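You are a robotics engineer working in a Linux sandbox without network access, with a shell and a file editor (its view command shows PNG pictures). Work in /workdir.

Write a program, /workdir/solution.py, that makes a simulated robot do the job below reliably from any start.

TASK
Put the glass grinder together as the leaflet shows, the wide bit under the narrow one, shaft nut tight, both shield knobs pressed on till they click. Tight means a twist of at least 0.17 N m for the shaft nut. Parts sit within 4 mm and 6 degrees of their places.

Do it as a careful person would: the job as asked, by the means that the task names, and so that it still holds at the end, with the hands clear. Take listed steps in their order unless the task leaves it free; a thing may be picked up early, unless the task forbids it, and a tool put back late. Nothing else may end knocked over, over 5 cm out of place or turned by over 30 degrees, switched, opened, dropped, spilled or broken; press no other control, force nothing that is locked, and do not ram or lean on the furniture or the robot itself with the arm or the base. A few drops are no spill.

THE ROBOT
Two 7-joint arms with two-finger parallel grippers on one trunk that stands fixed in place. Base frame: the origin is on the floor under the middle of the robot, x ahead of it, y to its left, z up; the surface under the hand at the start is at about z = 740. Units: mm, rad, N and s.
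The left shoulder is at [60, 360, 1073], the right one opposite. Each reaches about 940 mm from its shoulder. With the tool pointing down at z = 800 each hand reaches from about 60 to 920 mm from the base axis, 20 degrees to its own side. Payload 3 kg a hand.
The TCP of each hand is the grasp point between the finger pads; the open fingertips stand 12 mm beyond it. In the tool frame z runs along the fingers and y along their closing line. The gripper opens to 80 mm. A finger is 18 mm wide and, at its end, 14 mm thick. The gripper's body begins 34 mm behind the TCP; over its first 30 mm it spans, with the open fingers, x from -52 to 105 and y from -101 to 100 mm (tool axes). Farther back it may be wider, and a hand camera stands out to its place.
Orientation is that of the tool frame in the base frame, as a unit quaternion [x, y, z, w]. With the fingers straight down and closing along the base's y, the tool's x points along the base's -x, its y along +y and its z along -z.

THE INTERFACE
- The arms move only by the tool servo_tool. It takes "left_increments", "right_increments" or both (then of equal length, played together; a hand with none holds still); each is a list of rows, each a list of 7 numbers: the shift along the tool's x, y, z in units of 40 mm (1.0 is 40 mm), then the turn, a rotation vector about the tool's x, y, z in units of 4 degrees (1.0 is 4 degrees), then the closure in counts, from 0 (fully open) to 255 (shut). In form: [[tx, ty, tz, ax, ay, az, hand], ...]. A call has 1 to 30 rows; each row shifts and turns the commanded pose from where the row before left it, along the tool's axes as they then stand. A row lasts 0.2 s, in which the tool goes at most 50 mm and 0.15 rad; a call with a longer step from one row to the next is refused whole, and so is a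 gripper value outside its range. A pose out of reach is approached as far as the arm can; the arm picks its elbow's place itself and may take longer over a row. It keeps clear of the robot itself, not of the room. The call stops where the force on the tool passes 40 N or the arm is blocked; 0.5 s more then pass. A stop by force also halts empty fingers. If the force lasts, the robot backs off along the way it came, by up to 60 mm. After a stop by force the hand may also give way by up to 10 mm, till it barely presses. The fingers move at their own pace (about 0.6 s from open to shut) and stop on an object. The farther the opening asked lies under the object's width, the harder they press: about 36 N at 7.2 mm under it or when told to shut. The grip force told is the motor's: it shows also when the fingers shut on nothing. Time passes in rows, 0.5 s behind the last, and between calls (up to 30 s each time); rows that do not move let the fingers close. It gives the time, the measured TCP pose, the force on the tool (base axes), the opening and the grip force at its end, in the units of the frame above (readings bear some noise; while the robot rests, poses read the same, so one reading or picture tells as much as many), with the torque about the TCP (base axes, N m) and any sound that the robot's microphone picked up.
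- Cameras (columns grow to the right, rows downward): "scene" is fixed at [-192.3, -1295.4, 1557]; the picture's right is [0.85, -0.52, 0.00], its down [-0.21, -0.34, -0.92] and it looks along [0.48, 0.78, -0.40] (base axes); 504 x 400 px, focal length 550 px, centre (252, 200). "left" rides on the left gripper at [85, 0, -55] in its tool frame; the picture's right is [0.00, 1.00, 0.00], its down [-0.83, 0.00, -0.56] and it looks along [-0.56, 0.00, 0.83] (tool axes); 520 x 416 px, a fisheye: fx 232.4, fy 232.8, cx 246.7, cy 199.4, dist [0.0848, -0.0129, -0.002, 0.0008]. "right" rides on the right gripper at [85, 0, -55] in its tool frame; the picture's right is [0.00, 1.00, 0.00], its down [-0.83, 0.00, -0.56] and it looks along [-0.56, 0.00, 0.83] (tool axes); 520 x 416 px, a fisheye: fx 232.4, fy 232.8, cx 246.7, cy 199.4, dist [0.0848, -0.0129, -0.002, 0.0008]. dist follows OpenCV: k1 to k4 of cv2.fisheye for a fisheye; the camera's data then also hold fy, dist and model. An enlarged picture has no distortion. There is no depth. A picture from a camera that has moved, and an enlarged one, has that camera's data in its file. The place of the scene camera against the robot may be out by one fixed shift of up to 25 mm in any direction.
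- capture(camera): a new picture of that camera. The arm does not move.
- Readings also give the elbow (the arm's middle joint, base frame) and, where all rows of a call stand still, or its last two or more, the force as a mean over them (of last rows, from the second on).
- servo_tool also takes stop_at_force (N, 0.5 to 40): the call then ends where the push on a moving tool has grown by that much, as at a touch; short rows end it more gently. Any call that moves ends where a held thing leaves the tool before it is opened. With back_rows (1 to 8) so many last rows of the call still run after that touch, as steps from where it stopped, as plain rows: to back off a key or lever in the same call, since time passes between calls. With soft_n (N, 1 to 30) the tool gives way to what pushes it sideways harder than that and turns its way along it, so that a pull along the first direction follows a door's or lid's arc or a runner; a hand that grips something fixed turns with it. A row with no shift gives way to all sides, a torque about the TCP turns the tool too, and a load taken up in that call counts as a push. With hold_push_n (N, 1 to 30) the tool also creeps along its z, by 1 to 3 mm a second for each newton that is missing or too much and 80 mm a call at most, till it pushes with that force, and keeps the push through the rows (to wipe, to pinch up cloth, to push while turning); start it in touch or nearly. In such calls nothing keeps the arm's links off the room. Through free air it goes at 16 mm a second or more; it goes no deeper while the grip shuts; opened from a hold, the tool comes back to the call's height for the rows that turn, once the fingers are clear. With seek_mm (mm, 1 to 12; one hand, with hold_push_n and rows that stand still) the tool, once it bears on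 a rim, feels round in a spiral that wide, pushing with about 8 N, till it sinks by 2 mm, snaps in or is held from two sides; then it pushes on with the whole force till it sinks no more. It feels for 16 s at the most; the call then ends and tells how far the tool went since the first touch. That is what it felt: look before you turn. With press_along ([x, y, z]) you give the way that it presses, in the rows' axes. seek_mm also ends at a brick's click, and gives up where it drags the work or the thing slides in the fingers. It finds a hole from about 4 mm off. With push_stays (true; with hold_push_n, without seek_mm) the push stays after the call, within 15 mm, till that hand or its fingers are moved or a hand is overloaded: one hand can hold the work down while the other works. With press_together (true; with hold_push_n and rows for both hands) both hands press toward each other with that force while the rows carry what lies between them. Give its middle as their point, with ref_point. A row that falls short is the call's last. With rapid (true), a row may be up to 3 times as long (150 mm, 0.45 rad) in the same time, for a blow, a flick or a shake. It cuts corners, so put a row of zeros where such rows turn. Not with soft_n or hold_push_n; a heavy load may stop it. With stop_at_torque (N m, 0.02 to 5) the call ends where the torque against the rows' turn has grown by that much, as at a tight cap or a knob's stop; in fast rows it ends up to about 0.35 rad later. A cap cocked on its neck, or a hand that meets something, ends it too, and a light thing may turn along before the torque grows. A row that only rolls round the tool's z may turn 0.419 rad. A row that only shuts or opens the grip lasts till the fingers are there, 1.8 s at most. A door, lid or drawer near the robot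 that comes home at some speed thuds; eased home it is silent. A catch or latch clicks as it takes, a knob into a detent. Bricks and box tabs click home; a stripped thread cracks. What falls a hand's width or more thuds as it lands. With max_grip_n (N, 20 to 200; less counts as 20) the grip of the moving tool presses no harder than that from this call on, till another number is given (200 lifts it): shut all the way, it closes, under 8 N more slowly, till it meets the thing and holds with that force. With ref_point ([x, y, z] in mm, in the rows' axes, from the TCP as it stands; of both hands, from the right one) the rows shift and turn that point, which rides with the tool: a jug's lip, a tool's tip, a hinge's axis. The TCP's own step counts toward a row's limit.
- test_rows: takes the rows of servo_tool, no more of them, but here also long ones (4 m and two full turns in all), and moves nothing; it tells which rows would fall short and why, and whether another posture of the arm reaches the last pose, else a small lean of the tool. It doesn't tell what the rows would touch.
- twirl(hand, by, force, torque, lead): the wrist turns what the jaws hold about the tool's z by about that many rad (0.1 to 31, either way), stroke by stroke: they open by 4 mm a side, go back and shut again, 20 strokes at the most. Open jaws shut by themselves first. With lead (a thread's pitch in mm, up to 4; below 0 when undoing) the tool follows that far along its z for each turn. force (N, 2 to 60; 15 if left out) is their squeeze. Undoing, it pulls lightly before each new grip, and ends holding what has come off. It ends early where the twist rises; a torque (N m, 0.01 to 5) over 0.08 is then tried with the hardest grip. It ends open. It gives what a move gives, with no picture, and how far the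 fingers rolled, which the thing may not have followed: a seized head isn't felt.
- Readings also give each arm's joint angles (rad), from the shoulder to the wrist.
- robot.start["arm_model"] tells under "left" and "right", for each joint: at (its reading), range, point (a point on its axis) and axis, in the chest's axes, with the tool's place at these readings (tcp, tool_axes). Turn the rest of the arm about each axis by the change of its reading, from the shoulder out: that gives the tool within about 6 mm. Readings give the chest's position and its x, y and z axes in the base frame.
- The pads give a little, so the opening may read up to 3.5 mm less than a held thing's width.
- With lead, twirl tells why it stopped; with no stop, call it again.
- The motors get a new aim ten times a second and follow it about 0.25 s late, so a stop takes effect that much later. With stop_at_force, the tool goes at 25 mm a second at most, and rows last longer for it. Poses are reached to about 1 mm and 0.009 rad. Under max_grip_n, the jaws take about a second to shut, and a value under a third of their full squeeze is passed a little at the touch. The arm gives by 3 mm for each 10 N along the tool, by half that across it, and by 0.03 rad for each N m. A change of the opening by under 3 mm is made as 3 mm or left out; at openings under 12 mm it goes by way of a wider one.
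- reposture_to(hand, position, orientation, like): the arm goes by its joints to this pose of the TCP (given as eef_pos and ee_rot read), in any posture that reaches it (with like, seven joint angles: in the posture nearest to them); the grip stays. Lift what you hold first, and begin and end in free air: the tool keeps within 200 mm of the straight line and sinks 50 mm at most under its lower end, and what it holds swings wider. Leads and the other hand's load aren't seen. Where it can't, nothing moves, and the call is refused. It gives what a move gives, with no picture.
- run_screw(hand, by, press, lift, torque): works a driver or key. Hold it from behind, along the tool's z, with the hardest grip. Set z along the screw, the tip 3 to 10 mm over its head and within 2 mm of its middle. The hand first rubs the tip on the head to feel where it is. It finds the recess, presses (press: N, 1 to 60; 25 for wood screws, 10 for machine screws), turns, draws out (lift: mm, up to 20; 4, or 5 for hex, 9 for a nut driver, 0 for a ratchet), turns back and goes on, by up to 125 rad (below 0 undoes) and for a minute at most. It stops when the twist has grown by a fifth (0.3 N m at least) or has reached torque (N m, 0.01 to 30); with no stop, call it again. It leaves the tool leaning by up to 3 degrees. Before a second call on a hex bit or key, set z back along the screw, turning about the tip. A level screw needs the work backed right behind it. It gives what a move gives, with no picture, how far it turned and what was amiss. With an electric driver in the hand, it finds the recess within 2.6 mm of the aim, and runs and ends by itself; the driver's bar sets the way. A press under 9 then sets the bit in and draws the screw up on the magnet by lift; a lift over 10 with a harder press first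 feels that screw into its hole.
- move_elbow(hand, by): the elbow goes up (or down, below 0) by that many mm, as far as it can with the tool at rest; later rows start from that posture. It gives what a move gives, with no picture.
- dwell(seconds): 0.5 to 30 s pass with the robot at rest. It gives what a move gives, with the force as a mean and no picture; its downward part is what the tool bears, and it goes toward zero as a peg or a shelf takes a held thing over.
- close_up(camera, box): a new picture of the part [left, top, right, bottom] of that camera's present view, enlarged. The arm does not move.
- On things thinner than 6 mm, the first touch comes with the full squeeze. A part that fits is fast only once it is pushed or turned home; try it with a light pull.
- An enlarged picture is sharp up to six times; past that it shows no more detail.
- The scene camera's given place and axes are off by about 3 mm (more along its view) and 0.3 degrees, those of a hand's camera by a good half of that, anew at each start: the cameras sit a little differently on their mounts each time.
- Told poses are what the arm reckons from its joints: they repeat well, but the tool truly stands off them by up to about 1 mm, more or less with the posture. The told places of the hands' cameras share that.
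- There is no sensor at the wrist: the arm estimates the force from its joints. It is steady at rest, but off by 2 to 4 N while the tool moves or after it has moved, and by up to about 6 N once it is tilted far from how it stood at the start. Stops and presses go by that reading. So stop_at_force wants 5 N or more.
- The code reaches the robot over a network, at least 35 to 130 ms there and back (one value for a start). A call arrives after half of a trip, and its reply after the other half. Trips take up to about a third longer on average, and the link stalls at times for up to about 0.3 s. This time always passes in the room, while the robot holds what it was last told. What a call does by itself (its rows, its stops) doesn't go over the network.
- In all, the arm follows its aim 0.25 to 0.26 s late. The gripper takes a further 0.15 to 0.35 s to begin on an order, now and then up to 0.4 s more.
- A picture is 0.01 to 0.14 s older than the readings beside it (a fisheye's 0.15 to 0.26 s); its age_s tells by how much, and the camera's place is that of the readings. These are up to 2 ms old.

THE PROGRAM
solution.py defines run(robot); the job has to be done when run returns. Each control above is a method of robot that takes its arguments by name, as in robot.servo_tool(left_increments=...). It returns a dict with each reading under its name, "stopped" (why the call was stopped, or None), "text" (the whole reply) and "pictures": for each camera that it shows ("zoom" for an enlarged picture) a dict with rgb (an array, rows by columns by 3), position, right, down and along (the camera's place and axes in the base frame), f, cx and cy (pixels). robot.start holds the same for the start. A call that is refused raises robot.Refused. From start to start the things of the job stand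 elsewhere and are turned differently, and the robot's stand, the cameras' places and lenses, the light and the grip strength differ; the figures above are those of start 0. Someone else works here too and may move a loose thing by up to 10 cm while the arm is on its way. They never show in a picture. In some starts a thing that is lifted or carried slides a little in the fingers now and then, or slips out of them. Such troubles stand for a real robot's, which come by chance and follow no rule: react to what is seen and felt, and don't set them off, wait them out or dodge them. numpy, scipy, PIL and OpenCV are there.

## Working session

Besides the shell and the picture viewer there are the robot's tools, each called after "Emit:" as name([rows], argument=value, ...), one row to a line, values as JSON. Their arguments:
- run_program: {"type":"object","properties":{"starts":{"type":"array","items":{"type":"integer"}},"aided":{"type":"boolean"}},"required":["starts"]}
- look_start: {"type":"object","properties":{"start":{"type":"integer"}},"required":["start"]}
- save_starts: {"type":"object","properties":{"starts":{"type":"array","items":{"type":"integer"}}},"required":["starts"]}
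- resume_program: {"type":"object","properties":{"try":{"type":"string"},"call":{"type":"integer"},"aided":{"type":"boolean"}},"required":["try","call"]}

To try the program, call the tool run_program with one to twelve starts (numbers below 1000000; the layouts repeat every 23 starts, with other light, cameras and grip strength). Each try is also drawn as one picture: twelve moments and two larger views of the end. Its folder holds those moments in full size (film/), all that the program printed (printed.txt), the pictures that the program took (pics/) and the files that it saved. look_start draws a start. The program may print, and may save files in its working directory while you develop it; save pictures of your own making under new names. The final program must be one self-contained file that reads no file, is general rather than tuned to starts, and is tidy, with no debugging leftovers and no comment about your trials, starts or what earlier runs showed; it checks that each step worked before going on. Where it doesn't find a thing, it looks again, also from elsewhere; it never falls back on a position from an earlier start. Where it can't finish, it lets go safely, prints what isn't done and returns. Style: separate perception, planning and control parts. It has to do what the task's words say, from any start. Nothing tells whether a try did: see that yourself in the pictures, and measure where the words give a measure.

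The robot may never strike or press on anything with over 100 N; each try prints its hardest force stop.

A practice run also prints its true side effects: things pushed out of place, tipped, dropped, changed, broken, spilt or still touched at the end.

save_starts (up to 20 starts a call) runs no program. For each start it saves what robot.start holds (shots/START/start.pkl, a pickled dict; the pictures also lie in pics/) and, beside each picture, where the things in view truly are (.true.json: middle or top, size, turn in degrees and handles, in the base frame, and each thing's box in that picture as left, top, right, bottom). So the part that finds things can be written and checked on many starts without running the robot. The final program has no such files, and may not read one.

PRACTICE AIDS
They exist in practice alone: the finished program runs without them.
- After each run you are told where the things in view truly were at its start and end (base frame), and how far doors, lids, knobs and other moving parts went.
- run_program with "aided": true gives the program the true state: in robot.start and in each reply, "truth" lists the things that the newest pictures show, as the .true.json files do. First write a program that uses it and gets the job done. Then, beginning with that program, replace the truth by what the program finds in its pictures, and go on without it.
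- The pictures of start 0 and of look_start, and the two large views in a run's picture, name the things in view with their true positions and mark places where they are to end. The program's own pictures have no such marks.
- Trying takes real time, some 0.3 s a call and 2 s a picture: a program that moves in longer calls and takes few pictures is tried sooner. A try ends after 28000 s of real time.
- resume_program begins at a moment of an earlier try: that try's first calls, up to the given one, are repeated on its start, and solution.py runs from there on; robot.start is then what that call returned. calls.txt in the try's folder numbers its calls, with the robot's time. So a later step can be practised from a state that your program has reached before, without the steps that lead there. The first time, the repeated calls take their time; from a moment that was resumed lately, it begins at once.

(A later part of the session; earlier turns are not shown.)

```bash
cd /workdir; ls; ls dev; wc -l src/*.py
```

```text
dev
lay.py
lay2.py
pics
runs
shots
solution.py
src
start0
ba.py
ba2.py
build.py
chk.py
crop.py
d2.py
data.py
e1.py
e2.py
e3.py
e4.py
e5.py
e6.py
e7.py
e8.py
e9.py
fit1.py
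fit2.py
geom_old.py
last.sh
lg.sh
lib0.py
lib1.py
log.py
mk.sh
mont.py
np.py
pa.sh
pm.py
pmodels.py
res.sh
sh.sh
sim.py
slips.py
sub.py
t10.py
t11.py
t12.py
t13.py
t14.py
t15.py
t16.py
t17.py
t18.py
t19.py
t2.py
t20.py
t21.py
t22.py
t23.py
t24.py
t25.py
t26.py
t27.py
t28.py
t29.py
t3.py
t30.py
t31.py
t4.py
t5.py
t6.py
t7.py
t8.py
t9.py
t_kin.py
tmap.py
tri.py
und.py
   191 src/control.py
   318 src/geom.py
   150 src/handle.py
   389 src/job.py
   139 src/kin.py
   310 src/parts.py
   454 src/plan.py
   200 src/scout.py
   183 src/space.py
   243 src/survey.py
   378 src/vision.py
  2955 total
```

```bash
cd /workdir; cat src/job.py
```

```text
from handle import *

# ======================================================================
# CONTROL: the job, step by step
# ======================================================================

TRIES = 14
LIGHT_PUSH = 15.0
TWIST = 0.25
PITCH = 1.25
ROUGHLY, CLOSELY = belief((1, 1, 0.5), (0.05, 0.05, 0.06)), belief((0.5, 0.5, 0.4), (0.04, 0.04, 0.04))


class Job(Handler):
    """Puts the grinder together. placed holds the parts that are in or on their seats, secured the steps felt to hold."""

    def __init__(self, robot):
        super().__init__(robot)
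        self.steps, self.placed, self.secured, self.shunned = leaflet_steps(), {}, set(), []
        self.slid, self.reserved, self.vetted, self.sought = [], [], set(), set()
        self.is_housing_sure = True

    @property
    def housing(self):
        return self.scene.of_kind(HOUSING)[0]

    @property
    def assembly(self):
        return [self.housing, *self.placed.values()]

    def seat_of(self, step):
        """Where a step's part belongs, going by the housing and by the parts that take it."""
        home = self.housing.pose
        mates = [(mate, place) for mate, place in step.mates if mate in self.placed]
        if not mates:
            return home @ step.seat
        planned = np.array([(*place, step.seat[2, 3] + step.entry) for _, place in mates])
        actual = np.array([carry(inverse(home) @ self.placed[mate].pose @ inverse(mate.seat), point)
                           for (mate, _), point in zip(mates, planned)])
        swing = heading(actual[-1] - actual[0]) - heading(planned[-1] - planned[0])
        return home @ shift(*actual.mean(0)[:2]) @ turn(Z, swing) @ shift(*-planned.mean(0)[:2]) @ step.seat

    def above(self, step, height):
        return moved(self.seat_of(step), Z * height)

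    def offset(self, step, pose):
        """How far a pose of a step's part is beside its seat, and above it."""
        way = carry(pose, step.kind.shape.centre) - carry(self.seat_of(step), step.kind.shape.centre)
        return length(way[:2]), way[2]

    def misfit(self, message):
        """A mishap that casts doubt on where the housing stands."""
        self.is_housing_sure = False
        return Mishap(message)

    def refit_mates(self, step, views):
        """Measures how the parts that take a step's part stand within the play of their own seats."""
        for mate in {mate for mate, _ in step.mates if mate in self.placed}:
            thing, lean = self.placed[mate], 1.0 if mate.kind is POST else 0.05
            trust = belief((0.4, 0.4, 0.1), (lean, lean, 0.3), pivot=-thing.kind.shape.centre)
            thing.pose, _ = refit(thing.kind, thing.pose, views, self.scene.bodies(thing), trust)

    def route_for(self, step, thing, bodies=None):
        """The route of a thing to a step's seat, or to a free spot if there is no step."""
        bodies = bodies or self.obstacles(thing)
        spot = find_free_spot(self.arms, Space(bodies + self.reserved))
        return plan_route(self.arms, thing, step, step and self.above(step, step.short), Space(bodies), spot, self.shunned)

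    def slidable(self):
        """The groups of things that can be slid aside, each with its handle and the directions in which it can go."""
        all_round = [(levelled(self.housing.pose, 0) @ turn(Z, yaw))[:3, 0] for yaw in range(0, 360, 18)]
        groups = [(self.assembly, self.housing, all_round)]
        rack = self.scene.of_kind(RACK) + self.loose(WIDE_GUARD) + self.loose(NARROW_GUARD)
        if len(rack) == 1 + len(LOADS[RACK]):
            groups.append((rack, rack[2], [side * unit(rack[0].pose[:3, 1] * (1, 1, 0)) for side in SIDES]))
        return groups

    def loose(self, kind):
        return [thing for thing in self.scene.of_kind(kind) if thing not in self.placed.values()]

    def held(self):
        return next((arm.load for arm in self.arms if arm.load), None)

    def advance(self, thing, route):
        """Does the next leg of a route."""
        if route.drag:
            self.drag(thing, route.pick, route.drag)
        elif route.pick.arm.load is None:
            self.shunned.append(route.pick.tool)
            self.fetch(thing, route.pick)
        elif route.rest:
            self.vetted.add(self.set_down(route.pick.arm, route.rest))
        else:
            self.hand_over(route.give, route.take)

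    def set_aside(self, thing):
        """Moves a small thing, held or not, to a free place."""
        while thing in self.scene.things:
            route = self.route_for(None, thing)
            if route is None:
                raise Mishap(f"no hand can move the {thing.kind.name}")
            self.advance(thing, route)

    def make_room(self, thing):
        """Slides a large neighbour away from a thing that no hand can get at."""
        plan = plan_room(self.arms, thing, self.slidable(), self.scene)
        if plan is None:
            self.vetted.add(thing)
            raise Mishap(f"no hand can get at the {thing.kind.name}")
        group, handle, way, in_the_way = plan
        self.reserved += displaced(group, 0) + displaced(group, way)
        for other in in_the_way:
            self.set_aside(other)
        self.slid.append((group[0].kind, group[0].centre))
        self.slide(group, handle, way)

    def bring_out(self, thing):
        """Gets a hemmed-in thing within the hands' reach."""
        if not self.held() and self.route_for(None, thing) is None:
            self.make_room(thing)
        if thing.kind.can_be_set_down:
            self.set_aside(thing)
        for arm in self.arms:
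            if arm.load:
                self.put_down(arm)

    def slide_back(self):
        """Undoes the last slide that made room."""
        kind, home = self.slid[-1]
        for group, handle, _ in self.slidable():
            if group[0].kind is kind and length(home - group[0].centre) > 8:
                self.slide(group, handle, (home - group[0].centre) * (1, 1, 0))
        self.slid.pop()
        self.reserved = self.reserved if self.slid else []

    def first_stranded(self):
        """The first small part that no hand could bring to its seat when its turn comes, or None."""
        seats = {}
        for step in self.steps:
            for thing in [thing for thing in self.loose(step.kind) if thing not in seats and step not in self.placed][:1]:
                if thing.kind.can_be_set_down and thing not in self.vetted:
                    bodies = [(other.kind.shape, seats.get(other, other.pose)) for other in self.scene.things if other is not thing]
                    if self.route_for(step, thing, self.scene.fixtures + bodies) is None:
                        return thing
                    self.vetted.add(thing)
                seats[thing] = self.seat_of(step)
        return None

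    def clear_the_way(self):
        """Finds what is missing, and brings out what the growing assembly would shut in."""
        for kind in LOOSE_KINDS:
            if len(self.scene.of_kind(kind)) < LOOSE_KINDS.count(kind) and kind not in self.sought:
                self.sought.add(kind)
                self.look_for(kind)
                self.sought.remove(kind)
        while thing := self.held() or self.first_stranded():
            self.bring_out(thing)
        while self.slid:
            self.slide_back()
        return True

    def take_up(self, step):
        """Gets a step's part into a hand that can seat it; returns the stance in which it can."""
        for _ in range(12):
            things = [self.held()] if self.held() else self.loose(step.kind) or [self.look_for(step.kind)]
            routes = [(route, thing) for thing in things if thing.kind is step.kind and (route := self.route_for(step, thing))]
            route, thing = min(routes, key=lambda pair: pair[0].cost, default=(None, things[0]))
            if route is None:
                self.bring_out(thing)
            elif route.place and route.pick.arm.load:
                return route.place
            else:
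                self.advance(thing, route)
        raise Mishap(f"the {step.name} does not come to lie as needed")

    def line_up(self, stance, step):
        """Brings a hand's load right over its seat, going by sight."""
        arm, shape, space = stance.arm, step.kind.shape, Space(self.obstacles())

        def load_and_seat():
            return np.vstack([carry(pose, shape.corners) for pose in (self.above(step, step.entry - 10), arm.load.pose)])

        def measure(views=None):
            if self.check_hold(arm, views):
                raise Mishap(f"the {step.name} has slid in the fingers")

        arm.hold = inverse(stance.tool) @ self.above(step, step.short)
        height = next(height for height in itertools.count(step.entry + 30, 10)
                      if space.room(shape, self.above(step, height), 10) >= 10)
        self.go(arm, withdrawn(arm, arm.bearing(self.seat_of(step)), Z * height))
        wide = arm.views(carry(self.housing.pose, HOUSING.shape.corners))
        if refit_group(self.scene, self.assembly, wide, levelled(self.housing.pose, TABLE), ROUGHLY) < DOUBTFUL:
            raise self.misfit("the housing is not where it was")
        measure()
        if step.kind.is_slim and (views := self.side_views(arm, load_and_seat())):
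            measure(align(self.scene, self.assembly, views))
        arm.slide(withdrawn(arm, arm.bearing(self.seat_of(step)), Z * height))
        if arm.feel(arm.bearing(self.above(step, step.entry + 5)), TOUCH, 5.0):
            raise self.misfit(f"the {step.name} met something on its way down")
        close = arm.views(load_and_seat())
        measure(close)
        refit_group(self.scene, self.assembly, wide + close, self.housing.pose, CLOSELY)
        self.refit_mates(step, wide + close)
        arm.aim(arm.bearing(self.above(step, step.entry + 2.5)))

    def insert(self, arm, step, short):
        """Lets the load down till it is short mm above its seat; where it catches, feels for the way and pushes."""
        if step.push > LIGHT_PUSH:
            arm.set_opening(0)
        clicks, near = self.link.clicks, 5 if step.clicks else 3
        left = self.lower(arm, self.above(step, short))
        for _ in range(5):
            if left < near:
                break
            arm.press(step.push, [arm.pose] * 2, seek_mm=3)
            before, left = left, self.offset(step, arm.load.pose)[1] - short
            if before - left < 1.5:
                break
        if left < near and (self.link.clicks == clicks if step.clicks else left > 1.2):
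            arm.press(step.push, [arm.pose] * 10)
        if step.clicks and self.link.clicks > clicks:
            self.secured.add(step)

    def screw_down(self, arm, step):
        """Starts the load on its thread and turns it till it is tight."""
        thing = arm.load
        if self.offset(step, thing.pose)[1] > step.entry and self.lower(arm, self.above(step, step.entry - 4)) > 5:
            arm.press(step.push, [arm.pose] * 2, seek_mm=3)
        arm.load = None
        self.placed[step] = thing
        for _ in range(5):
            stopped = arm.act("twirl", hand=arm.name, by=31, force=15, torque=TWIST, lead=PITCH)["stopped"]
            if "rose to the torque" in str(stopped):
                self.secured.add(step)
                break
        thing.pose = self.seat_of(step)

    def drive(self, arm, step, short):
        """Puts the load, which is lined up, into its seat and lets it go."""
        thing = arm.load
        if step.screwed:
            self.screw_down(arm, step)
        else:
            self.insert(arm, step, short)
            if self.offset(step, thing.pose)[1] > step.entry - 2.5:
                raise self.misfit(f"the {step.name} does not go into its seat")
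        self.placed[step] = thing
        self.let_go(arm)
        self.inspect(step, arm.views(carry(thing.pose, thing.kind.shape.corners)))

    def drive_on(self, step):
        """Takes a new hold of a part that stands proud of its seat, and drives it on."""
        thing = self.placed[step]
        stance = plan_regrip(self.arms, step, self.seat_of(step), Space(self.obstacles(thing)))
        if stance is None:
            raise Mishap(f"no hand can get at the {step.name}")
        height = self.offset(step, thing.pose)[1]
        thing.pose = self.above(step, height)
        stance.tool = moved(stance.tool, Z * height)
        hold = inverse(stance.tool) @ thing.pose
        self.take_hold(thing, stance)
        stance.arm.hold = hold
        del self.placed[step]
        self.drive(stance.arm, step, 0.0)

    def is_at_seat(self, step, thing, views, least):
        """Do pictures show a step's part at its seat? If so they set its pose, and whether it counts as placed."""
        align(self.scene, [part for part in self.assembly if part is not thing], views)
        pose, score = find_seated(step, self.seat_of(step), views, self.scene.bodies(thing))
        if score < least:
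            return False
        beside, height = self.offset(step, pose)
        self.placed[step], thing.pose = thing, pose
        if beside > 3.2:
            del self.placed[step]
        elif height < 2.5:
            thing.pose = moved(pose, -Z * height) if step.kind.wobble > 1 else self.seat_of(step)
        return True

    def seat_views(self, step, count, views, *left_out):
        """Pictures of a seat and of the way into it, from so many other sides than some earlier ones."""
        centre = carry(self.above(step, step.entry / 3), step.kind.shape.centre)
        eyes = [view.eye for view in views] + edge_on(self.seat_of(step), centre) * step.kind.is_slim
        return self.look_at(centre, 12 + step.entry / 2 + step.kind.shape.radius, count, *left_out, earlier=eyes)

    def inspect(self, step, views):
        """Measures how a placed part sits in its seat; it is lost if it is not there at all."""
        thing = self.placed[step]
        for count in (1, 2):
            with contextlib.suppress(Mishap):
                views = views[-2:] + self.seat_views(step, count, views, thing)
            if self.is_at_seat(step, thing, views, LIKELY if count == 1 else DOUBTFUL):
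                return
        self.forget(thing, may_stand=True)
        raise Mishap(f"the {step.name} is not in its seat")

    def look_in_seat(self, step):
        """Looks whether a part that went missing over its seat has come to rest in it."""
        thing = Thing(step.kind, self.seat_of(step))
        is_near = length((self.lost[step.kind] - thing.centre)[:2]) < 15
        if is_near and self.is_at_seat(step, thing, self.seat_views(step, 2, []), LIKELY):
            self.recall(thing)

    def is_done(self, step):
        return (step in self.placed and self.offset(step, self.placed[step].pose)[1] < 1
                and (step in self.secured or not (step.screwed or step.clicks)))

    def forget(self, thing, may_stand=False):
        super().forget(thing, may_stand)
        self.placed = {step: part for step, part in self.placed.items() if part in self.scene.things}
        self.secured &= set(self.placed)

    def recover(self):
        """Draws the hands up from whatever they have met."""
        for arm in self.arms:
            if arm.pose[2, 3] < 1020:
                with contextlib.suppress(Mishap):
                    arm.servo(straight(arm.pose, withdrawn(arm, arm.pose, Z * 40), 5.0), stop_at_force=30)

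    def attempt(self, step):
        """Works on a step; tells whether it is done."""
        if not self.is_housing_sure:
            self.is_housing_sure = True
            self.measure_housing(self.assembly)
        if step.kind in self.lost and step not in self.placed:
            self.look_in_seat(step)
        for kind in list(self.lost):
            self.look_for(kind)
        if self.is_done(step):
            while self.slid:
                self.slide_back()
            return True
        if step in self.placed:
            self.drive_on(step)
        else:
            stance = self.take_up(step)
            self.line_up(stance, step)
            self.drive(stance.arm, step, step.short)
        return False

    def persist(self, name, work):
        """Does some work till it tells that it is done, over again after mishaps; tells whether it got done."""
        self.shunned = []
        for _ in range(TRIES):
            try:
                if work():
                    return True
            except Mishap as mishap:
                print(f"{name}: {mishap}")
                self.recover()
        return False

    def do(self, step):
        return self.persist(step.name, lambda: self.attempt(step)) or self.is_done(step)

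    def put_down(self, arm):
        """Leaves a hand's load on a free part of the table."""
        thing, spot = arm.load, find_free_spot(self.arms, Space(self.obstacles()))
        tool = moved(arm.pose, spot - thing.centre)
        corners = np.vstack([carry(tool @ arm.hold, thing.kind.shape.corners), carry(tool, hand_shape(80).corners)])
        tool = moved(tool, Z * (TABLE - corners[:, 2].min()))
        self.go(arm, moved(tool, Z * 40))
        arm.feel(moved(tool, -Z * 3), TOUCH, 3.0)
        self.let_go(arm)
        self.forget(thing, may_stand=True)

    def leave(self):
        """Empties the hands and draws them clear."""
        for arm in self.arms:
            if arm.load:
                self.put_down(arm)
        for arm in self.arms:
            self.park(arm)
        return True

    def assemble(self):
        """Does the steps in their order as far as it can; returns those that are not done."""
        if self.persist("survey", self.survey):
            self.persist("clearing the way", self.clear_the_way)
            for step in self.steps:
                if not self.do(step) and step not in self.placed:
                    break
        self.persist("leaving", self.leave)
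        return [step for step in self.steps if not self.is_done(step)]


def run(robot):
    undone = Job(robot).assemble()
    print("Not done: " + ", ".join(step.name for step in undone) if undone else "The grinder is put together.")
```

```bash
cd /workdir; cat src/control.py src/scout.py
```

```text
from plan import *

# ======================================================================
# CONTROL: one arm
# ======================================================================

WIDEST = 80.1
MOST_ROWS = 30
SQUASH = 8.0


class Mishap(Exception):
    """Something did not go as planned; the step is to be tried anew."""


class Link:
    """The robot's interface, its newest readings, and how many clicks it has heard."""

    def __init__(self, robot):
        self.robot, self.readings = robot, dict(robot.start)
        self.is_settled, self.clicks = True, 0

    def call(self, name, **arguments):
        try:
            reply = getattr(self.robot, name)(**arguments)
        except self.robot.Refused as refusal:
            raise Mishap(f"{name} was refused: {refusal}")
        self.readings.update(reply)
        self.is_settled = name in ("dwell", "close_up")
        self.clicks += bool(re.search("heard:.*(click|snap)", reply["text"]))
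        return reply

    def settle(self):
        if not self.is_settled:
            self.call("dwell", seconds=0.5)


def eased(start, leg):
    """The same way from a start pose, begun and ended gently."""
    poses, rows = [start, *leg], np.arange(len(leg) + 2)
    speeds = np.minimum(np.minimum(rows + 1, len(rows) - rows), 3)
    marks = np.cumsum(speeds) / speeds.sum() * len(leg) - 1e-9
    return [between(poses[int(mark)], poses[int(mark) + 1], mark % 1) for mark in marks]


class Arm:
    """An arm with its hand and its camera.

    load is the thing it holds, hold that thing's pose in the tool's frame; on_loss is told when the load is gone.
    """

    def __init__(self, link, name, side, on_loss):
        self.link, self.name, self.side, self.on_loss = link, name, side, on_loss
        self.kinematics = Kinematics(link.readings, name)
        self.camera = Camera(link.readings["pictures"][name])
        self.closure = 0.0
        self.load = self.hold = self.grasp = None

    def reading(self, name):
        return np.array(self.link.readings[f"{self.name}_{name}"], float)

    @property
    def pose(self):
        return frame(Rotation.from_quat(self.reading("ee_rot")).as_matrix(), self.reading("eef_pos"))

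    @property
    def joints(self):
        return self.reading("joint angles")

    @property
    def opening(self):
        return float(self.reading("grip_width"))

    def bearing(self, pose):
        """The hand's pose that gives its load a pose."""
        return pose @ inverse(self.hold)

    def act(self, name, **arguments):
        reply = self.link.call(name, **arguments)
        if self.load:
            self.load.pose = self.pose @ self.hold
            if "left the tool" in str(reply["stopped"]):
                self.link.settle()
                self.check_grip()
                raise Mishap(f"the {self.load.kind.name} has slipped")
        return reply

    def servo(self, poses, **options):
        """One row to each pose."""
        rows, last = [], self.pose
        for pose in poses:
            step, last = inverse(last) @ pose, pose
            rows.append([*map(float, step[:3, 3] / 40), *map(float, np.degrees(rotvec(step[:3, :3])) / 4), self.closure])
        return self.act("servo_tool", **{f"{self.name}_increments": rows}, **options)

    def unwind(self):
        """Brings an elbow that has strayed back over the shoulder; the hand stays where it is."""
        (upright,), (spare,) = self.kinematics.solve([self.pose])
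        strayed, pose = self.joints, self.pose
        count = math.floor(abs(strayed[2]) / 0.3) if spare > 0.1 else 0
        for joints in np.linspace(strayed, upright, count + 1)[1:]:
            with contextlib.suppress(Mishap):
                self.act("reposture_to", hand=self.name, position=pose[:3, 3].tolist(), like=joints.tolist(),
                         orientation=Rotation.from_matrix(pose[:3, :3]).as_quat().tolist())

    def follow(self, legs):
        """Goes along legs of poses through free air."""
        calls, last = [[]], self.pose
        for leg in legs:
            if not leg or len(leg) == 1 and max(gap(last, leg[0])) < 0.05:
                continue
            for part in np.array_split(leg, math.ceil(len(leg) / (MOST_ROWS - 2))):
                poses, last = eased(last, part), part[-1]
                calls += [[]] if len(calls[-1]) + len(poses) > MOST_ROWS else []
                calls[-1] += poses
        for poses in filter(None, calls):
            stopped = self.servo(poses)["stopped"]
            if not stopped and 6 < gap(self.pose, poses[-1])[0] < 30:
                stopped = self.servo(straight(self.pose, poses[-1], 10.0))["stopped"]
            distance, angle = gap(self.pose, poses[-1])
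            if stopped or distance > 12 or angle > 5:
                raise Mishap(f"the {self.name} arm did not get through: {stopped or 'out of reach'}")

    def slide(self, target, step=20.0):
        self.follow([straight(self.pose, target, step)])

    def aim(self, target):
        """Goes to a pose close by, and works off what the joints' friction leaves."""
        self.slide(target, 8.0)
        for _ in range(3):
            self.link.settle()
            distance, angle = gap(self.pose, target)
            if distance < 0.45 and angle < 0.35:
                break
            self.servo([between(self.pose, target, 0.6)])

    def feel(self, target, force, step):
        """Goes straight to a target in rows of step mm unless something resists; tells whether it did."""
        poses = straight(self.pose, target, step, 2.0)
        for first in range(0, len(poses), MOST_ROWS):
            if self.servo(poses[first:first + MOST_ROWS], stop_at_force=force)["stopped"]:
                return True
        return False

    def press(self, force, poses, **options):
        """Pushes straight down with a force while it goes through some poses."""
        self.servo(poses, hold_push_n=force, press_along=(-self.pose[2, :3]).tolist(), **options)

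    def set_opening(self, opening):
        self.closure = float(np.clip(255 * (1 - opening / WIDEST), 0, 255))
        if self.servo([self.pose])["stopped"]:
            self.servo([self.pose])

    def grip(self, thing, grasp, hold):
        """Shuts the fingers on a thing, which then has the given pose in the tool's frame."""
        self.set_opening(max(grasp.width - thing.kind.squeeze, 0))
        self.load, self.grasp, self.hold = thing, grasp, hold
        self.check_grip()

    def check_grip(self):
        """Makes sure by feel that the load is in the fingers; a slack grip on a soft one is tightened first."""
        thing = self.load
        if thing.kind.is_soft and self.reading("finger_force") < 1.0 and self.opening > self.grasp.width - SQUASH + 3.5:
            self.set_opening(self.opening - 3.2)
        if self.reading("finger_force") < 1.0 or not -SQUASH < self.opening - self.grasp.width < 2.0 or self.opening < 0.4:
            self.release()
            self.on_loss(thing)
            raise Mishap(f"the {thing.kind.name} is not in the fingers")

    def release(self):
        self.load = None
        self.set_opening(self.grasp.opening)

    def picture(self, box):
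        self.link.settle()
        picture = self.link.call("close_up", camera=self.name, box=box)["pictures"]["zoom"]
        return View(picture, self.reading("eef_pos"), self.opening, self.camera)

    def calibrate(self):
        """Finds the camera's true place on the tool from pictures of the pads."""
        shifts = []
        for opening in (70, 50, 30):
            self.set_opening(opening)
            shifts.append(camera_shift(self.views(carry(self.pose, pads_shapes(opening)[0].corners))[0]))
        self.camera.mount = moved(self.camera.mount, np.median(shifts, axis=0))
        self.set_opening(60)

    def views(self, points):
        """Enlarged pictures that show some points."""
        self.link.settle()
        return [self.picture(box) for box in self.camera.boxes(self.pose, points)]
from control import *

# ======================================================================
# CONTROL: getting about, and looking for things
# ======================================================================

OVERVIEW_HEIGHT = 1085.0
OVERVIEW_BOX = [115, 5, 379, 269]
# Places and yaws from which the hands see the whole table between them, in the order of a tour.
OVERVIEWS = {"right": [(465, -330, 0), (465, -100, 0), (625, 20, 0), (625, -210, 0), (765, -330, 0), (750, -100, 0),
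                       (750, -100, 180), (765, -330, 180), (600, -400, 90)],
             "left": [(465, 380, 0), (465, 130, 0), (625, 250, 0), (640, 520, 50), (720, 520, 10), (765, 380, 0),
                      (750, 130, 0), (750, 130, -180), (765, 380, -180)]}
LOOSE_KINDS = [TRAY, SHIELD, GRID, GRID, FENCE, SEAL, FILLER, SPONGE, WIDE_BIT, NARROW_BIT, NUT, KNOB, KNOB]


class Scout:
    """Moves the hands among the things, and keeps track of where these are."""

    def __init__(self, robot):
        self.link = Link(robot)
        self.arms = [Arm(self.link, "left", 1, self.forget), Arm(self.link, "right", -1, self.forget)]
        self.scene, self.lost, self.ghosts = Scene(), {}, {}

    def other(self, arm):
        return self.arms[arm is self.arms[0]]

    def obstacles(self, *left_out):
        held = [arm.load for arm in self.arms]
        return self.scene.fixtures + self.scene.bodies(*left_out, *held) + list(self.ghosts.values())

    def travel(self, arm, target, *left_out):
        other = self.other(arm)
        bodies = self.obstacles(*left_out) + arm_bodies(other, other.pose, other.joints, other.opening)
        bodies += [other.load.body] if other.load else []
        path = find_path(arm, target, Space(bodies))
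        if path is None:
            raise Mishap(f"the {arm.name} arm finds no way")
        over, down = path
        arm.follow(over)
        if sum(map(len, over)) > 3:
            arm.unwind()
        arm.follow([down])

    def park(self, arm):
        if gap(arm.pose, parking_pose(arm))[0] > 20:
            self.travel(arm, parking_pose(arm))

    def go(self, arm, target, *left_out):
        """Takes a hand to a pose, with the other one out of the way."""
        self.park(self.other(arm))
        self.travel(arm, target, *left_out)

    def overview(self, near=None, within=np.inf, swing=0):
        """Wide pictures of the table, or of its part around a point."""
        views = []
        for arm in self.arms[::-1]:
            for x, y, yaw in OVERVIEWS[arm.name]:
                if near is None or length(near[:2] - (x, y) - 40 * turn(Z, yaw)[:2, 0]) < within:
                    with contextlib.suppress(Mishap):
                        self.go(arm, tool_pose((x, y, OVERVIEW_HEIGHT), yaw - swing * arm.side))
                        views.append(arm.picture(OVERVIEW_BOX))
        return views

    def look_at(self, centre, radius, count, *left_out, earlier=()):
        """Close pictures of a ball from so many other sides than the earlier eyes, taken by empty hands."""
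        views, eyes, stands = [], list(earlier), 0
        arms = [arm for arm in self.arms if not arm.load]
        while stands < count and len(eyes) < len(earlier) + count + 2:
            arm, tool = find_viewpoint(arms, centre, radius, Space(self.obstacles()), self.scene.bodies(*left_out), eyes)
            if arm is None:
                break
            eyes.append(carry(tool, arm.camera.mount[:3, 3]))
            with contextlib.suppress(Mishap):
                self.go(arm, tool)
                views += arm.views(centre + ring(8) * radius)
                stands += 1
        if not views:
            raise Mishap("no hand can get a look there")
        return views

    def examine(self, kind, centre, within):
        """Looks closely for a thing within some distance of a point; returns it, and how well the pictures agree."""
        radius = 1.15 * kind.shape.radius + within
        views = self.look_at(centre, radius, 2)
        pose, score = find_lying(self.scene, kind, centre, within, views)
        if 0.25 < score < SURE:
            views += self.look_at(carry(pose, kind.shape.centre), radius, 1, earlier=[view.eye for view in views])
            pose, score = max(find_lying(self.scene, kind, centre, within, views),
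                              find_tumbled(self.scene, kind, pose, views), key=lambda found: found[1])
        return Thing(kind, pose), score * (not collides(self.scene, kind, pose, 3.5))

    def find(self, kind, views, floors):
        """A thing that wide pictures hint at and close ones bear out, or None."""
        rise = min(np.ptp(kind.shape.bounds, axis=0)) * (0.2 if kind.bears else 0.5)
        best, best_score = None, LIKELY
        for pose, _ in itertools.islice(find_candidates(self.scene, kind, views, rise, floors), 4):
            with contextlib.suppress(Mishap):
                thing, score = self.examine(kind, carry(pose, kind.shape.centre), 10)
                if score > best_score:
                    best, best_score = thing, score
            if best_score > SURE:
                break
        return best

    def find_fixture(self, kind, views, rise):
        """The pose of one of the large things that the others stand around or in."""
        pose, score = next(find_candidates(self.scene, kind, views, rise), (None, 0.0))
        if score < 0.2:
            raise Mishap(f"the {kind.name} is not to be seen")
        return pose

    def find_holder(self, holder, colour, rise, views):
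        """Adds a holder to the scene, and what stands in it; returns them all."""
        pose = levelled(self.find_fixture(loaded(holder, colour), views, rise), TABLE)
        return [self.scene.add(holder, pose)] + [self.scene.add(kind, pose @ shift(*at)) for kind, at in LOADS[holder]]

    def measure_housing(self, members):
        """Fits the housing to close pictures, along with the parts that ride on it; it may have been pushed aside."""
        housing, *riders = members
        for _ in range(3):
            views, blockers = self.look_at(housing.centre, 150, 3, *members), self.scene.bodies(housing)
            pose, _ = max((find_level(HOUSING, housing.pose @ way, 12, 9, views, blockers)
                           for way in ([SAME] if riders else [SAME, ROUND_ABOUT])), key=lambda found: found[1])
            if refit_group(self.scene, members, views, pose, LEVEL) > DOUBTFUL:
                return
            pose, _ = find_level(HOUSING, housing.pose, 110, 45, views, self.scene.bodies(*members))
            refit_group(self.scene, members, views, pose, LEVEL)
        raise Mishap("the housing is not to be made out")

    def measure_loads(self, members):
        """Fits a holder to close pictures, and then each of the things that stand in it."""
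        holder, *loads = members
        views = self.look_at(holder.centre + 30 * Z, 0.8 * holder.kind.shape.radius + 25, 3, *members)
        for thing, (_, at) in zip(loads, LOADS[holder.kind]):
            thing.pose = holder.pose @ shift(*at)
        pose, _ = find_level(loaded(holder.kind, "wood"), holder.pose, 8, 4.5, views, self.scene.bodies(*members))
        refit_group(self.scene, members, views, pose, LEVEL)
        for thing in loads:
            offsets = patch(8, 1.2, thing.pose[:3, 0]) if thing.kind.wobble > 1 else patch(1.2, 1.2, X, Y)
            thing.pose, _ = find_near(thing.kind, thing.pose, views, self.scene.bodies(thing), offsets)

    def forget(self, thing, may_stand=False):
        """Takes a thing that no hand holds off the scene; if it may yet stand where it was, the hands keep clear of there."""
        if thing in self.scene.things and all(arm.load is not thing for arm in self.arms):
            self.scene.things.remove(thing)
            self.lost[thing.kind] = thing.centre
            if may_stand:
                self.ghosts[thing.kind] = thing.body

    def recall(self, thing):
        """Puts a thing that was missing back on the scene."""
        self.scene.things.append(thing)
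        self.lost.pop(thing.kind, None)
        self.ghosts.pop(thing.kind, None)
        return thing

    def sightings(self, kind):
        """Looks for a missing thing where it was last, around there, all over the table, and then from other sides."""
        near = self.lost.get(kind)
        if near is not None:
            near[2] = min(near[2], self.scene.floors(near[None])[0] + kind.shape.radius)
            with contextlib.suppress(Mishap):
                thing, score = self.examine(kind, near, 22)
                yield thing if score > SURE - 0.1 else None
        for within, swing in ((230, 0), (np.inf, 0), (np.inf, 70))[near is None:]:
            views = self.overview(near, within, swing)
            yield views and self.find(kind, views, [thing for thing in self.scene.things if thing.kind.bears])

    def look_for(self, kind):
        thing = next(filter(None, self.sightings(kind)), None)
        if thing is None:
            raise Mishap(f"the {kind.name} is nowhere to be seen")
        return self.recall(thing)

    def find_again(self, thing):
        """Measures anew a thing that has been let go."""
        self.forget(thing, may_stand=True)
        return self.look_for(thing.kind)

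    def survey(self):
        """Finds the cameras' true places on the hands, the table's bounds and the whole kit."""
        for arm in self.arms:
            arm.calibrate()
        scene = self.scene = Scene()
        views = self.overview()
        for arm in self.arms:
            arm.camera.balance([view for view in views if view.camera is arm.camera])
        find_walls(scene, views)
        pose, score = find_leaflet(scene, views)
        if score > 0.2:
            scene.fixtures.append(leaflet_stand(scene.add(LEAFLET, pose)))
        housing = scene.add(HOUSING, self.find_fixture(HOUSING, views, DECK))
        board, rack = (self.find_holder(*holder, views) for holder in ((BOARD, "wood", 14), (RACK, "yellow", 50)))
        self.measure_housing([housing])
        self.measure_loads(board)
        self.measure_loads(rack)
        for kind in LOOSE_KINDS:
            scene.things += filter(None, [self.find(kind, views, board[:1] if kind.shape.radius < 60 else ())])
        return True
```

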